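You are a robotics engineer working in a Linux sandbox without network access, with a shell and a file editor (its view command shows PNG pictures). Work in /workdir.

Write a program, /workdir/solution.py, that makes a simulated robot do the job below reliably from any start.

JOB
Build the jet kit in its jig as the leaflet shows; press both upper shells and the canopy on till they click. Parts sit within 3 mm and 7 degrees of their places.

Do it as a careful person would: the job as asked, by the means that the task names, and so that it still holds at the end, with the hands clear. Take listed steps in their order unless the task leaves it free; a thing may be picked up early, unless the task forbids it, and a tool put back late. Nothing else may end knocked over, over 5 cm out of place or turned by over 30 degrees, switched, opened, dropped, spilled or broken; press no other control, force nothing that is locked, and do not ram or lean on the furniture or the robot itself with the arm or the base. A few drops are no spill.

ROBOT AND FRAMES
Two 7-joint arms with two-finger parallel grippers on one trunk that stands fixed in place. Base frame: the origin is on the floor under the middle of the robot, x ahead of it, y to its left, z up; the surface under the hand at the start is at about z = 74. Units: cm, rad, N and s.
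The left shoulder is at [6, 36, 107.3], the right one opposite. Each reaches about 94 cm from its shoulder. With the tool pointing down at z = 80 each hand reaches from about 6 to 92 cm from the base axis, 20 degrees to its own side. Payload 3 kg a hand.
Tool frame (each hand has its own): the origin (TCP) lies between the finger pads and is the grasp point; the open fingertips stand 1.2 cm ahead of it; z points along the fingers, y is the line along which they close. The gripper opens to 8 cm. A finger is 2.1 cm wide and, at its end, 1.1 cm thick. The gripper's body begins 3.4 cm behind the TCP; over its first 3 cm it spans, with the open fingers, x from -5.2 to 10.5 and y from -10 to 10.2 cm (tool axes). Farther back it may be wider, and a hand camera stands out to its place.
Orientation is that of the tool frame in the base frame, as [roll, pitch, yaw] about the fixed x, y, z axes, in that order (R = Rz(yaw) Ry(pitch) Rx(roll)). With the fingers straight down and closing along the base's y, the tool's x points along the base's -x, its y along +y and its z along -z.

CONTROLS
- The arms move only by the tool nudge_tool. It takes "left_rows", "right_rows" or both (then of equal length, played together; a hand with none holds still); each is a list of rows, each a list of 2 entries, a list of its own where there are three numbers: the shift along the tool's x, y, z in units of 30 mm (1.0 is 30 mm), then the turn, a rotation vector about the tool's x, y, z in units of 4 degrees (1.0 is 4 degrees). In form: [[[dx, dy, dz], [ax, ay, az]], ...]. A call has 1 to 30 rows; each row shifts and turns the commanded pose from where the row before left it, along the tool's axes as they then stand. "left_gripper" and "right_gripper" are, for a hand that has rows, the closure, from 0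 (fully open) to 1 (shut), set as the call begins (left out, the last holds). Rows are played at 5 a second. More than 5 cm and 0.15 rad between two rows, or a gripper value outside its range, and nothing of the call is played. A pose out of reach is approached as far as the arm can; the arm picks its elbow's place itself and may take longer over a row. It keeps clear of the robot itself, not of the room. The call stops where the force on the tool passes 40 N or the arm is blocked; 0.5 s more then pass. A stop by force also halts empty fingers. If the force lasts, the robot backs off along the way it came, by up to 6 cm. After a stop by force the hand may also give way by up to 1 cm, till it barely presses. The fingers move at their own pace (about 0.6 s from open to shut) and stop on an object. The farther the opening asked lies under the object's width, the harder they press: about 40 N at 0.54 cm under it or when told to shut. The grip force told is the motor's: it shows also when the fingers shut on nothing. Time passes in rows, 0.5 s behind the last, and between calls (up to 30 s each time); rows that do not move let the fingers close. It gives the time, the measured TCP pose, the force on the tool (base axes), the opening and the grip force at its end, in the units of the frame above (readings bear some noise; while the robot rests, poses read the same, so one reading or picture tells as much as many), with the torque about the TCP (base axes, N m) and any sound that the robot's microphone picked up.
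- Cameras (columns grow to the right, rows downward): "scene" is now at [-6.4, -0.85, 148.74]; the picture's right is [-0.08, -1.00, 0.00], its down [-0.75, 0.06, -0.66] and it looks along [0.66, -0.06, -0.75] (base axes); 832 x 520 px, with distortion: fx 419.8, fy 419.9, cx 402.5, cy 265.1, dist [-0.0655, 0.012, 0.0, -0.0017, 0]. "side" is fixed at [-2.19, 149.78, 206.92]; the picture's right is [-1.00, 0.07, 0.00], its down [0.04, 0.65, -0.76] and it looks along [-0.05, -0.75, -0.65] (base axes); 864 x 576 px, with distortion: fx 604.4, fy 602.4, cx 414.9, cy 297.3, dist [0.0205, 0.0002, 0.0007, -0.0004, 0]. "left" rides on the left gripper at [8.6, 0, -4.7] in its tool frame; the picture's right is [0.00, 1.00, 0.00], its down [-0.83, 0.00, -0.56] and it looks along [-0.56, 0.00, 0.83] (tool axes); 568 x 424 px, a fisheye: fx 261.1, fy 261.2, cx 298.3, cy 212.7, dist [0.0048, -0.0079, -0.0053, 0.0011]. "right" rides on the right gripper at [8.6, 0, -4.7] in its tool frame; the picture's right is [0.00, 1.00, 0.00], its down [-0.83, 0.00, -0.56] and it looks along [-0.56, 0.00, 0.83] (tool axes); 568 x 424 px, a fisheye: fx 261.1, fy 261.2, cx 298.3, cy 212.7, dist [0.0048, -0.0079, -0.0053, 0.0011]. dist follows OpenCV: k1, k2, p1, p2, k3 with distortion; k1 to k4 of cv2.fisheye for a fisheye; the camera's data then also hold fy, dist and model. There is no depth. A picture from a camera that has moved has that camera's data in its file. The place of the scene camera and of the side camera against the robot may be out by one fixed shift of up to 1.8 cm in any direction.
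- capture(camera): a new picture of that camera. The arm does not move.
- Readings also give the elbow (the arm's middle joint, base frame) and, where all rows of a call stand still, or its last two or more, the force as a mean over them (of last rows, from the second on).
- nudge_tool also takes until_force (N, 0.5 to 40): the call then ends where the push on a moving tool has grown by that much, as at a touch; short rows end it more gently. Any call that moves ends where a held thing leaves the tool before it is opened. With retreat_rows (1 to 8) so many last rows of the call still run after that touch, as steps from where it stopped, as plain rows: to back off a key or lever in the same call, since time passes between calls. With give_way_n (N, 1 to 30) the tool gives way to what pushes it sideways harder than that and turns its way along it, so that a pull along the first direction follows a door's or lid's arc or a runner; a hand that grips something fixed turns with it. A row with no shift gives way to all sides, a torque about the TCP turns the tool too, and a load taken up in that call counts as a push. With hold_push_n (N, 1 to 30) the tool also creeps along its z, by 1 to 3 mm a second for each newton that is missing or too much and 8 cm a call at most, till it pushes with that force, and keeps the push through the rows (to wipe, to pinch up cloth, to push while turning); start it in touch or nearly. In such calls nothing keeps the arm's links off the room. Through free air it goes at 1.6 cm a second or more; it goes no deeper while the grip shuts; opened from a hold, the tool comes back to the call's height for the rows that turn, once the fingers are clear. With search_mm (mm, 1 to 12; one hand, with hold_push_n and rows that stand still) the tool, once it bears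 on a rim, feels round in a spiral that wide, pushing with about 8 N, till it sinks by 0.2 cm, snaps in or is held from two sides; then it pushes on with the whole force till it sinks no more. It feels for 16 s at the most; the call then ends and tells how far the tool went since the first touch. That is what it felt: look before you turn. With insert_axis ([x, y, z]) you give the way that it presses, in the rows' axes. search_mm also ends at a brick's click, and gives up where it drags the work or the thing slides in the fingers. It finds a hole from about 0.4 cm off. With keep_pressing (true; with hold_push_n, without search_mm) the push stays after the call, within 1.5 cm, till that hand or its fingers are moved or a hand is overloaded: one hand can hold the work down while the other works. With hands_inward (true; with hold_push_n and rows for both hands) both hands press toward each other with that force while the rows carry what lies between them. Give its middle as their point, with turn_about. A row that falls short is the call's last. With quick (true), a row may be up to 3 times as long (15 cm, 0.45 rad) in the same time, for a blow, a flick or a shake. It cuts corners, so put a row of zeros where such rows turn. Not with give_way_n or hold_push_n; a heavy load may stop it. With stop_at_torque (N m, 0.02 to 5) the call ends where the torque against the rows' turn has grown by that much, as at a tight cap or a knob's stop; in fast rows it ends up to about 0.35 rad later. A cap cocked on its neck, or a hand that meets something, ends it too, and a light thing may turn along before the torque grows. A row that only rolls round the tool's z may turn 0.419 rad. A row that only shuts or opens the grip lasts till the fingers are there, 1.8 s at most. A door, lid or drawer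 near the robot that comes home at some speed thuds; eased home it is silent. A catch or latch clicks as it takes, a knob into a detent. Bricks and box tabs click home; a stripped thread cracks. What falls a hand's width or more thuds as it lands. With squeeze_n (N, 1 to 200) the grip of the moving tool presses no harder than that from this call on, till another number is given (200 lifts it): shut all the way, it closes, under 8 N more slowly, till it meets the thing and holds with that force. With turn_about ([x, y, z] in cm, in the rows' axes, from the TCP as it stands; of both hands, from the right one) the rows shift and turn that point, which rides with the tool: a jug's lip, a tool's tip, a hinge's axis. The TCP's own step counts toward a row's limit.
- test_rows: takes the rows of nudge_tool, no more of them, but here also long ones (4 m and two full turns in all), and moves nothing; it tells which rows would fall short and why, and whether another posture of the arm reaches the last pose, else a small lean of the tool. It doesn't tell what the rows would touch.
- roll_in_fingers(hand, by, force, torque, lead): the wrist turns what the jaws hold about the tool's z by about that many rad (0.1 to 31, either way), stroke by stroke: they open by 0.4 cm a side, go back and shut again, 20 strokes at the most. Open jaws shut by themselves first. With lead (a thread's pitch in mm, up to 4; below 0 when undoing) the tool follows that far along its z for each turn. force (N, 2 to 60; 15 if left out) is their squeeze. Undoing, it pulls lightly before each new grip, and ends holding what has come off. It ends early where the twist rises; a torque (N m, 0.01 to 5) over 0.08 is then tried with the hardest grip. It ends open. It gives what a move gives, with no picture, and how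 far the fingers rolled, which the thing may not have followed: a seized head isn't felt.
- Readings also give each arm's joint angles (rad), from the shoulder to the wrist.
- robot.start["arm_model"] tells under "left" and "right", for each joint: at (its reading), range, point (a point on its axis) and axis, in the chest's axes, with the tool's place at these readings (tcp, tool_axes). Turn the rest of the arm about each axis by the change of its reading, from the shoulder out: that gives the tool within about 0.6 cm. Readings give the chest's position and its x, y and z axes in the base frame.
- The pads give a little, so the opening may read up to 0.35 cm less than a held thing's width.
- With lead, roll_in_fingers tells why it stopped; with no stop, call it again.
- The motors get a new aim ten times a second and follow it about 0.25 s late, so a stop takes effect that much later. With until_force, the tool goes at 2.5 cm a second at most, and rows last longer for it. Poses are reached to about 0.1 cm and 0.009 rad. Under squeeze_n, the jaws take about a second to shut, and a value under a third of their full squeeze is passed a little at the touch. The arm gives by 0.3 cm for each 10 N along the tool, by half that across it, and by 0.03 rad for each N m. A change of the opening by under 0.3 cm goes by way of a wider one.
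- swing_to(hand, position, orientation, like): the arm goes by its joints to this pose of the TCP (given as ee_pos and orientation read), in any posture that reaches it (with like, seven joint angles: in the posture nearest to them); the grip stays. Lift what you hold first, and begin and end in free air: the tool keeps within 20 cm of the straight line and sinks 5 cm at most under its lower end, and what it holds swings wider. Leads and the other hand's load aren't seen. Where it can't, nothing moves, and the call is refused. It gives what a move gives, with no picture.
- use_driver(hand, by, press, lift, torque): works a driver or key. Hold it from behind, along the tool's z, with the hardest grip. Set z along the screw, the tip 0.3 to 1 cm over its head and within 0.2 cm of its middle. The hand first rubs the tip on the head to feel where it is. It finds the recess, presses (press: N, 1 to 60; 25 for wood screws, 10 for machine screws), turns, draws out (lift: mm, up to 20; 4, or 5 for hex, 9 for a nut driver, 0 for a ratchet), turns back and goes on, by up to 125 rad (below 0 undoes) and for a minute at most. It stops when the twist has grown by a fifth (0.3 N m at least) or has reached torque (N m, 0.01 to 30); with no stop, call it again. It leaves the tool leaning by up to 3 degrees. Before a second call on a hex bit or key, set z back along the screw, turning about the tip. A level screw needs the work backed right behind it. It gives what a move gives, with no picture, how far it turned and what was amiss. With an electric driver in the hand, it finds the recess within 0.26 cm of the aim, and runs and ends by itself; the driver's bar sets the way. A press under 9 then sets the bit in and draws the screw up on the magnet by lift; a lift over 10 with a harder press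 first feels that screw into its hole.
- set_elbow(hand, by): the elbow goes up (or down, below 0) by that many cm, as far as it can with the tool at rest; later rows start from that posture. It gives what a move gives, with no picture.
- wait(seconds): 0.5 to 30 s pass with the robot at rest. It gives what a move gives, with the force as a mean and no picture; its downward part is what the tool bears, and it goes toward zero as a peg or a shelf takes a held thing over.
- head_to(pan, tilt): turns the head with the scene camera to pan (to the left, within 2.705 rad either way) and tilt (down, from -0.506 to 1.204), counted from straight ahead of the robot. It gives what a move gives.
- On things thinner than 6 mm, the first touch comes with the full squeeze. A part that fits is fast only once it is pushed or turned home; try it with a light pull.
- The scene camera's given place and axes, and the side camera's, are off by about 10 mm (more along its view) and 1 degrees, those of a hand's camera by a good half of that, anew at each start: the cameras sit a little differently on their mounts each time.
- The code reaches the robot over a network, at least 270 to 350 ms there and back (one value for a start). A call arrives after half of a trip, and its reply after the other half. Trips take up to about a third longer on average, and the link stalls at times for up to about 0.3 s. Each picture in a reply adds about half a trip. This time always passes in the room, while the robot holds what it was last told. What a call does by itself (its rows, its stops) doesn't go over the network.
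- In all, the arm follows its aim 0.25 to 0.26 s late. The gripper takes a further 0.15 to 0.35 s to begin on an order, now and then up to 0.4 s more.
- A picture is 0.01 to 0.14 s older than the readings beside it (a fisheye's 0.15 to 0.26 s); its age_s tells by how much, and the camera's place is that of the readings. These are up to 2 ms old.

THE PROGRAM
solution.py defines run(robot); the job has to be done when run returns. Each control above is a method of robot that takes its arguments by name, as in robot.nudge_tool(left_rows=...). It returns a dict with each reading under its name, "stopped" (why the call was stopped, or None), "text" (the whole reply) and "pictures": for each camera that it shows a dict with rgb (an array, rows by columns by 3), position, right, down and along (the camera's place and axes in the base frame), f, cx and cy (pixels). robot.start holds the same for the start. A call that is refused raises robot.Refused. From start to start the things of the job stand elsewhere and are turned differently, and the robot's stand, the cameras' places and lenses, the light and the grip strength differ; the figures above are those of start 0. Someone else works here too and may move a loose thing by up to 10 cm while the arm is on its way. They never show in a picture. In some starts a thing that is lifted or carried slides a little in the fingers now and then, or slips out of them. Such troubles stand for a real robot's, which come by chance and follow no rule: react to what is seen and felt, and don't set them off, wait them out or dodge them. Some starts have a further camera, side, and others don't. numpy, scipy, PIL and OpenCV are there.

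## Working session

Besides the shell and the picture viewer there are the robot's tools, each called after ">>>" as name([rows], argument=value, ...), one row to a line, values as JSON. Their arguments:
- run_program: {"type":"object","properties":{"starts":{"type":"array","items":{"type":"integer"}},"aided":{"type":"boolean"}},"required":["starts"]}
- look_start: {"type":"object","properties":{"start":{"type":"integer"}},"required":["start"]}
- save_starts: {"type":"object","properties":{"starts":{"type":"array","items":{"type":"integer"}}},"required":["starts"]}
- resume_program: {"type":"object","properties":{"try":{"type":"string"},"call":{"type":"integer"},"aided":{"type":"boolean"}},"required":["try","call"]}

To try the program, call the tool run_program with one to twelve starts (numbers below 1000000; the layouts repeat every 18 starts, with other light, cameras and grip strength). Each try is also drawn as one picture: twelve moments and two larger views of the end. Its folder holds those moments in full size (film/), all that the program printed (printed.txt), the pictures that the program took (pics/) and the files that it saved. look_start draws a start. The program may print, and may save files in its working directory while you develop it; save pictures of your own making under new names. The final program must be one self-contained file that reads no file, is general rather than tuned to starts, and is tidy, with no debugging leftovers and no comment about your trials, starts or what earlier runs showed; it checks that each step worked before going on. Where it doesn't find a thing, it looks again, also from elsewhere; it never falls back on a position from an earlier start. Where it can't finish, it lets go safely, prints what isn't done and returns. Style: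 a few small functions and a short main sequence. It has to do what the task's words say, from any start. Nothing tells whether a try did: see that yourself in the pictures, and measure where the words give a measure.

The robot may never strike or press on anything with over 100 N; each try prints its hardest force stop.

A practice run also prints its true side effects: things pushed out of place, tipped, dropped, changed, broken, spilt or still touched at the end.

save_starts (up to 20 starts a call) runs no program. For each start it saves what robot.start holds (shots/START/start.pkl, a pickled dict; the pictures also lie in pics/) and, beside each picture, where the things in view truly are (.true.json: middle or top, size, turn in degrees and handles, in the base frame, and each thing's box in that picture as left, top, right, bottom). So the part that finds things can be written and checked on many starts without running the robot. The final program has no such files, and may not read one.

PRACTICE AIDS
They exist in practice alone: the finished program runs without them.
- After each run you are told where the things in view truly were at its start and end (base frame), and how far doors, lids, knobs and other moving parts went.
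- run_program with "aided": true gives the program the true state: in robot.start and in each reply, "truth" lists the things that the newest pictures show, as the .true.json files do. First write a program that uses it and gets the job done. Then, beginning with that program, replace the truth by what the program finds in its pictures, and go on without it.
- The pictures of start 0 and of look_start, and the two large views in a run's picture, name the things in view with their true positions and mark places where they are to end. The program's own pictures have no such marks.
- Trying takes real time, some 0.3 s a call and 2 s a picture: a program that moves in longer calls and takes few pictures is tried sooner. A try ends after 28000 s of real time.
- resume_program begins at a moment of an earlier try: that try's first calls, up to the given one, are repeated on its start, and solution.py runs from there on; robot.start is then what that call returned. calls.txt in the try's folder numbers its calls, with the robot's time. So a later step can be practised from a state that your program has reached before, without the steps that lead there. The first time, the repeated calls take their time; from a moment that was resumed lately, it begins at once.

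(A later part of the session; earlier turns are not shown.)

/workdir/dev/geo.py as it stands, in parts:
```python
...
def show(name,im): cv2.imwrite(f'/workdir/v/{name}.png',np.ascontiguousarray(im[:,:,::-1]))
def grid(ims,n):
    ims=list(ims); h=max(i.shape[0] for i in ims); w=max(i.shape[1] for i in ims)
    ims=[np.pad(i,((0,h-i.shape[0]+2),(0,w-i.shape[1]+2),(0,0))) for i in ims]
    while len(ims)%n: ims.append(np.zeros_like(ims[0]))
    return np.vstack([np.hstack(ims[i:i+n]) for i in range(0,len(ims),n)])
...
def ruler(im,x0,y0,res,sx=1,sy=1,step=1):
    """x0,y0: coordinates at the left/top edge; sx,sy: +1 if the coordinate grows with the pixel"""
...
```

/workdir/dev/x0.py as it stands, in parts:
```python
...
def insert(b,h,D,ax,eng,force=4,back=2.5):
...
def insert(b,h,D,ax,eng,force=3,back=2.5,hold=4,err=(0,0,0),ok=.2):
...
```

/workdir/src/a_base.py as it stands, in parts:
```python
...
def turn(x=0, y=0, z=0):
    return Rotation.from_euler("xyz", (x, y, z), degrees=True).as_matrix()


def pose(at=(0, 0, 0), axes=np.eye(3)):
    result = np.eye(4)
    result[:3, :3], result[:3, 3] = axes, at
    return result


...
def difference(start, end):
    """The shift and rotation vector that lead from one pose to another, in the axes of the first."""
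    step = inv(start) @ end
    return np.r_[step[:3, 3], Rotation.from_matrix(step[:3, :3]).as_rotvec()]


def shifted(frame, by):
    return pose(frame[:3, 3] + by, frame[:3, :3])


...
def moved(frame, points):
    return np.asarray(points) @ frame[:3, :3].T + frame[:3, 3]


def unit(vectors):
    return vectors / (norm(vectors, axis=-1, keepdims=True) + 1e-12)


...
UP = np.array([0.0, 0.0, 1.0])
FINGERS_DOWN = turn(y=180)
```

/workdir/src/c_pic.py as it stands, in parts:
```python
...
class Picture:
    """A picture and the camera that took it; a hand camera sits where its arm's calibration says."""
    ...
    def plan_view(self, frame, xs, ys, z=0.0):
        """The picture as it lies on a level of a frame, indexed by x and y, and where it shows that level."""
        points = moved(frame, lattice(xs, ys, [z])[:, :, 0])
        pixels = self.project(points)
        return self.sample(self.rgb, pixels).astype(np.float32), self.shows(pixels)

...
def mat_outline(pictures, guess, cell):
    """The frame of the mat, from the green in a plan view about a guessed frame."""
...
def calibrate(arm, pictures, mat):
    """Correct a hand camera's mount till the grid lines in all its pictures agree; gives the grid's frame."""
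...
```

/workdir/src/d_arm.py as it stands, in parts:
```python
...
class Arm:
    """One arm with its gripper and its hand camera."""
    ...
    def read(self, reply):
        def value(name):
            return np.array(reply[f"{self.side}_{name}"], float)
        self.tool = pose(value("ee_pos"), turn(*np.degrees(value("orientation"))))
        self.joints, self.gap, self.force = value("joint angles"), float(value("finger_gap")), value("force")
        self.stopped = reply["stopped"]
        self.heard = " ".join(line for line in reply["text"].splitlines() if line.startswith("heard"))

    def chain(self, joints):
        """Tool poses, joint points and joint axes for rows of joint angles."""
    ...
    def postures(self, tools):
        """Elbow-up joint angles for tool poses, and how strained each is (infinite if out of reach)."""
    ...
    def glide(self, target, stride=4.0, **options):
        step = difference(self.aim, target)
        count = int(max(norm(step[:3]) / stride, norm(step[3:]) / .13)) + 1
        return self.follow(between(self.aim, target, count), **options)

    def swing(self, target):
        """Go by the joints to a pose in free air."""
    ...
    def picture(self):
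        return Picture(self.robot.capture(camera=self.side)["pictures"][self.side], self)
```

>>> run_program(starts=[28,32], aided=true)

```text
start 28: the program ran to its end; ended at 79 s after 56 calls; force stops 2, the hardest at 40 N; side effects: none; picture: runs/021_start28/film.png
truly, at the start (base frame, cm): nose ballast middle [30.7, -8.2, 75.7], turned -143.0 degrees; cockpit tub middle [26.4, 13.0, 75.0], turned -90.0 degrees; ejection seat middle [38.4, 32.1, 76.5], turned -107.0 degrees; ejection seat middle [47.6, -13.3, 76.5], turned -91.0 degrees; air intake middle [55.0, 19.6, 76.1], turned 2.0 degrees; jet engine middle [34.5, -1.2, 76.0], turned 180.0 degrees; exhaust nozzle middle [33.0, -19.1, 76.1], turned 18.0 degrees; port kit wing middle [52.8, -21.0, 76.7], turned -90.0 degrees; tail fin middle [32.5, -32.0, 77.9], turned -90.0 degrees; air intake middle [36.4, 11.1, 76.1], turned 130.0 degrees; jet engine middle [34.5, -11.0, 76.0], turned 180.0 degrees; exhaust nozzle middle [33.0, -24.9, 76.1], turned 18.0 degrees; starboard kit wing middle [51.7, -31.0, 76.7], turned -90.0 degrees; tail fin middle [37.3, -32.0, 77.9], turned -90.0 degrees; spar carrier middle [53.3, 33.1, 76.2], turned -104.0 degrees; tailplane middle [51.7, 42.0, 75.9], turned -90.0 degrees
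truly, at the end (base frame, cm): nose ballast middle [30.7, -8.2, 75.7], turned -143.0 degrees; cockpit tub middle [26.4, 13.0, 75.0], turned -90.0 degrees; ejection seat middle [38.4, 32.1, 76.5], turned -107.0 degrees; ejection seat middle [47.6, -13.3, 76.5], turned -91.0 degrees; air intake middle [55.0, 19.6, 76.1], turned 2.0 degrees; jet engine middle [34.5, -1.2, 76.0], turned 180.0 degrees; exhaust nozzle middle [33.0, -19.1, 76.1], turned 18.0 degrees; port kit wing middle [52.8, -21.0, 76.7], turned -90.0 degrees; tail fin middle [32.5, -32.0, 77.9], turned -90.0 degrees; air intake middle [36.4, 11.1, 76.1], turned 130.0 degrees; jet engine middle [34.5, -11.0, 76.0], turned 180.0 degrees; exhaust nozzle middle [33.0, -24.9, 76.1], turned 18.0 degrees; starboard kit wing middle [51.7, -31.0, 76.7], turned -90.0 degrees; tail fin middle [37.3, -32.0, 77.9], turned -90.0 degrees; spar carrier middle [53.3, 33.1, 76.2], turned -104.0 degrees; tailplane middle [51.7, 42.0, 75.9], turned -90.0 degrees
True
False
[46.003 11.    75.   ] [-0.014 -1.   ]
no left -44 15 [inf] [[-0.533  0.128  0.185  2.495  0.362  0.239 -3.834]]
[45.505 10.406 75.   ] [ 0.002 -1.   ]
left [-0.02  -0.162  0.623] [0.359 0.081 0.003] [44.538 10.974 75.   ] [ 0.001 -1.   ] 0.23
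right [-0.187  0.243 -1.492] [ 0.205  0.189 -0.4  ] [46.446 10.962 75.   ] [ 0. -1.] 0.25
[45.405 10.005 75.   ] [ 0.002 -1.   ] 12.431405525

start 32: the program ran to its end; ended at 85 s after 56 calls; force stops 2, the hardest at 40 N; side effects: none; picture: runs/021_start32/film.png
truly, at the start (base frame, cm): nose ballast middle [62.8, 4.5, 75.7], turned -76.0 degrees; cockpit tub middle [63.0, 17.2, 76.0], turned 47.0 degrees; ejection seat middle [56.2, -2.5, 75.5], turned 32.0 degrees; ejection seat middle [72.5, -25.0, 76.5], turned 2.0 degrees; air intake middle [70.1, 31.8, 76.1], turned 179.0 degrees; jet engine middle [64.5, -1.2, 76.0], turned -180.0 degrees; exhaust nozzle middle [63.0, -19.1, 76.1], turned 18.0 degrees; port kit wing middle [82.8, -21.0, 76.7], turned -90.0 degrees; tail fin middle [62.5, -31.9, 77.9], turned -90.0 degrees; air intake middle [89.6, 14.7, 76.1], turned 134.0 degrees; jet engine middle [64.5, -11.0, 76.0], turned -180.0 degrees; exhaust nozzle middle [63.0, -24.9, 76.1], turned 18.0 degrees; starboard kit wing middle [81.7, -31.0, 76.7], turned -90.0 degrees; tail fin middle [67.3, -31.9, 77.9], turned -90.0 degrees; spar carrier middle [81.1, 26.7, 76.2], turned 81.0 degrees; tailplane middle [82.7, 52.1, 75.0], turned -17.0 degrees
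truly, at the end (base frame, cm): nose ballast middle [62.8, 4.5, 75.7], turned -76.0 degrees; cockpit tub middle [63.0, 17.2, 76.0], turned 47.0 degrees; ejection seat middle [56.2, -2.5, 75.5], turned 32.0 degrees; ejection seat middle [72.5, -25.0, 76.5], turned 2.0 degrees; air intake middle [70.1, 31.8, 76.1], turned 179.0 degrees; jet engine middle [64.5, -1.2, 76.0], turned -180.0 degrees; exhaust nozzle middle [63.0, -19.1, 76.1], turned 18.0 degrees; port kit wing middle [82.8, -21.0, 76.7], turned -90.0 degrees; tail fin middle [62.5, -31.9, 77.9], turned -90.0 degrees; air intake middle [89.6, 14.7, 76.1], turned 134.0 degrees; jet engine middle [64.5, -11.0, 76.0], turned -180.0 degrees; exhaust nozzle middle [63.0, -24.9, 76.1], turned 18.0 degrees; starboard kit wing middle [81.7, -31.0, 76.7], turned -90.0 degrees; tail fin middle [67.3, -31.9, 77.9], turned -90.0 degrees; spar carrier middle [81.1, 26.7, 76.2], turned 81.0 degrees; tailplane middle [82.7, 52.1, 75.0], turned -17.0 degrees
True
False
[72.6 10.8 75. ] [ 0. -1.]
no right 7 0 [inf] [[ 0.699  1.098 -0.045  0.492 -0.184  1.749 -0.898]]
[75.5   9.65 75.  ] [ 0. -1.]
left [ 1.082  0.985 -0.191] [-0.083 -0.004 -0.272] [75.523  9.983 75.   ] [ 0.001 -1.   ] 0.24
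right [ 0.21  -0.489  0.543] [-0.39  -0.245 -0.064] [74.505  8.944 75.   ] [ 0. -1.] 0.25
[75.55 10.6  75.  ] [ 0. -1.] 11.040425461000002
```

View /workdir/runs/021_start32/film.png

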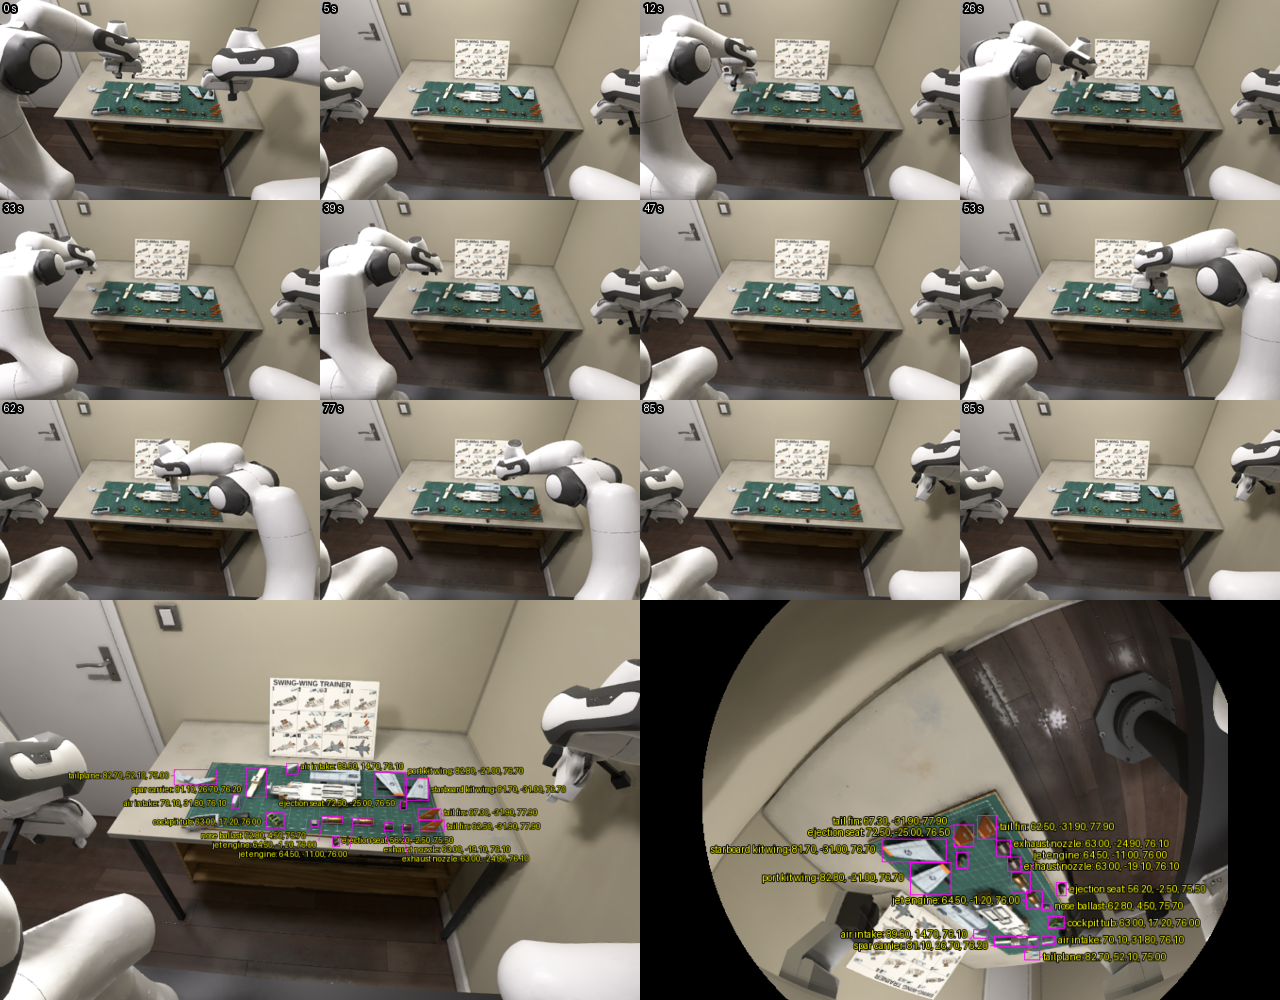

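View /workdir/start0/pics/000_side.png

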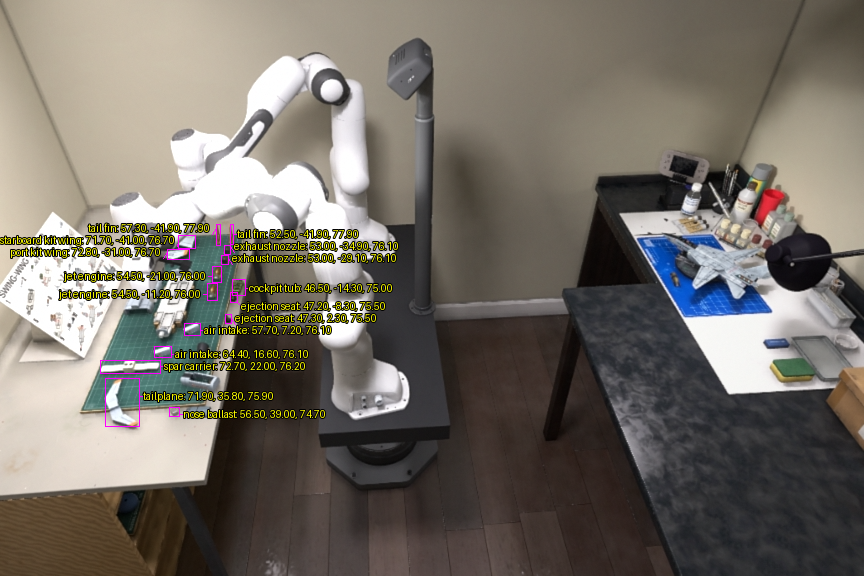

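```bash
cd /workdir; cat > dev/lab.py <<'E'
import sys,glob,pickle,time,json,os
sys.path.insert(0,'/workdir/dev')
for _f in sorted(glob.glob('/workdir/src/[a-y]_*.py')): exec(compile(open(_f).read(),_f,'exec'))
from geo import show,grid,ruler,bright
np.set_printoptions(precision=2,suppress=True,linewidth=170)
def obj(cls,d):
    o=cls.__new__(cls); o.__dict__.update(d); return o
def load(run):
    d=pickle.load(open(glob.glob(f'/workdir/runs/{run}*/log.pkl')[0],'rb')); d['arms']=A={a['side']:obj(Arm,a) for a in d['arms']}
    d['pics']=[obj(Picture,dict(p,arm=A[p['arm']])) for p in d['pics']]; d['scene']=obj(Picture,d['scene']); return d
def mosaic(pics,mat,x0,x1,y0,y1,res,z=0,pw=12):
    xs,ys=np.arange(x0,x1,1/res),np.arange(y0,y1,1/res); acc=0;W=1e-30
    for p in pics:
        v,s=p.plan_view(mat,xs,ys,z); e=moved(inv(mat),p.eye); w=s*(1+((xs[:,None]-e[0])**2+(ys-e[1])**2)/e[2]**2)**-pw
        acc=acc+v*w[...,None]; W=W+w
    return np.ascontiguousarray((acc/W[...,None]).astype(np.uint8).transpose(1,0,2)[::-1])
E
python3 - <<'E'
exec(open('/workdir/dev/lab.py').read())
o=[]
for r in('021_start28','021_start32'):
    d=load(r); o.append(ruler(mosaic(d['pics'],d['mat'],-75,85,-35,50,8,-1),-75,50,8,1,-1,10))
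show('a',grid(o,1))
E
```

```text
(no output)
```

View /workdir/v/a.png

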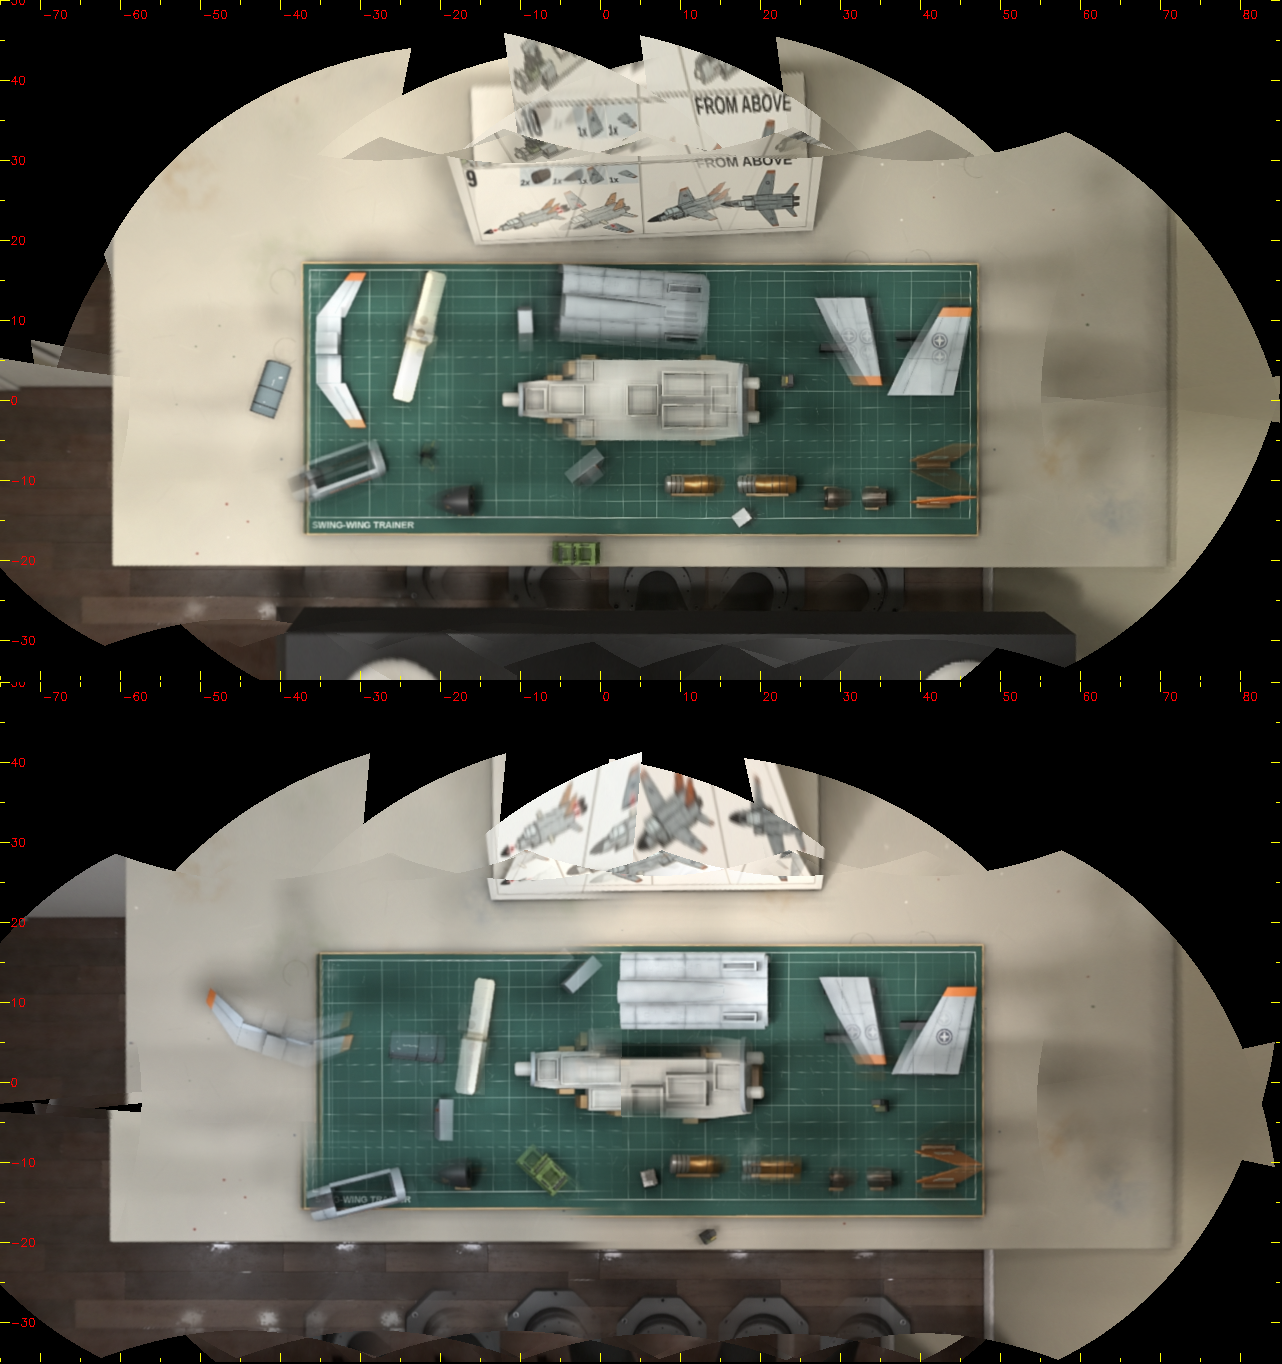

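```bash
cd /workdir
cat > /tmp/x.py <<'E'

import pickle,time
np.set_printoptions(precision=3,suppress=True,linewidth=160)
def viewing(a,eye,point,spin=None):
    S=[(s,p) for s in range(0,360,15) for p in(0,18,34)]
    Ts=[]
    for s,p in S:
        R=turn(z=s)@turn(y=p)@FINGERS_DOWN; Ts.append(pose(eye-R@a.mount[:3,3],R))
    d=unit(np.array([moved(inv(T@a.mount),point) for T in Ts]))
    off=(np.degrees(np.arcsin(d[:,0]))/45)**2+((np.degrees(np.arctan2(d[:,1],d[:,2]))+17)/20)**2
    k=np.nonzero(off<1)[0]; q,s=a.postures([Ts[i] for i in k])
    c=s+off[k]+(np.abs(q-a.joints).sum(1) if spin is None else np.abs((np.array(S)[k,0]-spin+180)%360-180)/30)
    i=c.argmin(); return (Ts[k[i]],np.abs(q[i]-a.joints).max()) if np.isfinite(c[i]) else (None,0)
def run(robot):
    t0=time.process_time()
    arms=[Arm(robot,s) for s in('left','right')]
    def park(a):
        if a.aim[2,3]<95: a.glide(shifted(a.aim,UP*6))
        if not a.swing(pose(a.shoulder+(36,0,30),turn(y=30)@turn(y=180)@turn(z=0)@turn(y=-60))): print('park',a.side,a.stopped)
    for a in arms: park(a)
    r=robot.capture(camera='scene'); scene=Picture(r['pictures']['scene']); truth=r.get('truth')
    mat=mat_outline([scene],pose((62,0,75),turn(z=-90)),.4)
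    pics=[]
    for a,cols in zip(arms,((-44,-27,-10),(41,24,7))):
        n=0
        for k,y in enumerate((-15,0,15)):
            for x in cols[::(1,-1)[k%2]]:
                T,_=viewing(a,moved(mat,(x,y,23)),moved(mat,(x,y,0)),(-30+n*26)*(-1 if a.side=='left' else 1)); n+=1
                if T is None or not a.swing(T): print('no',a.side,x,y); continue
                a.glide(T); pics.append(a.picture()); pics[-1].tag='s'
        park(a)
    mat=mat_outline(pics,mat,.3); o=''
    for a in arms:
        g,m=calibrate(a,[p for p in pics if p.arm is a],mat); d=difference(a.given_mount,a.mount); o+=f'{d[:3].round(1)} {g[:2,3].round(2)} {m:.2f} '
    mat=mat_outline(pics,mat,.3); print(o,mat[:2,3].round(1))
    todo=[t for t in truth if t['name'].split()[-1] in('ballast','tub','seat','intake','carrier','tailplane')]
    def hand(t):
        c=np.array(t['centre']); r=[norm((c-a.shoulder)[:2]) for a in arms]; i=int(np.argmin(r)); return arms[i if r[i]>30 else 1-i]
    for a in arms:
        for t in sorted([t for t in todo if hand(t) is a],key=lambda t:t['centre'][1]):
            c=np.array(t['centre']); n=0
            for off in[(0,0,14.5),(-9,3,13.5),(0,-9,13.5),(3,9,13.5),(9,0,13.5)]:
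                T,far=viewing(a,np.array([c[0],c[1],76])+off,c)
                if T is None: continue
                if far>.7 or norm(T[:3,3]-a.aim[:3,3])>20:
                    if a.aim[2,3]<89: a.glide(shifted(a.aim,UP*6))
                    if not a.swing(shifted(T,UP*6)): print('noswing'); continue
                if not a.glide(T): print('short',a.stopped,T[:3,3].round(),a.tool[:3,3].round()); a.aim=a.tool if not a.stopped and 0 else a.aim
                pics.append(a.picture()); pics[-1].tag=t; n+=1
                if n==3: break
        park(a)
    for a in arms: a.robot=None
    pickle.dump(dict(pics=[dict(vars(p),arm=p.arm.side) for p in pics],scene=vars(scene),arms=[vars(a) for a in arms],mat=mat,truth=truth),open('log.pkl','wb'))
E
cat src/a_base.py src/c_pic.py src/d_arm.py /tmp/x.py > solution.py; cat > dev/t_ik.py <<'E'
exec(open('/workdir/solution.py').read())
class R: start=pickle.load(open('/workdir/shots/0/start.pkl','rb'))
a=Arm(R,'right')
T=pose(a.shoulder+(36,0,30),turn(y=30)@turn(y=180)@turn(z=0)@turn(y=-60)); print(T); q,s=a.postures([T]); print(q,s,a.chain(q)[1])
E
python3 dev/t_ik.py
```

```text
[[ -0.866   0.      0.5    42.004]
 [  0.      1.      0.    -35.998]
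 [ -0.5     0.     -0.866 137.3  ]
 [  0.      0.      0.      1.   ]]
[[-0.    -0.831 -0.     2.19   0.     1.259 -0.   ]] [0.] [[[  6.004 -35.998 107.3  ]
  [  6.004 -35.998 107.3  ]
  [-17.34  -35.999 128.597]
  [-11.783 -35.993 134.693]
  [ 24.033 -35.995 150.827]
  [ 24.033 -35.995 150.827]
  [ 37.005 -35.998 145.961]]]
```

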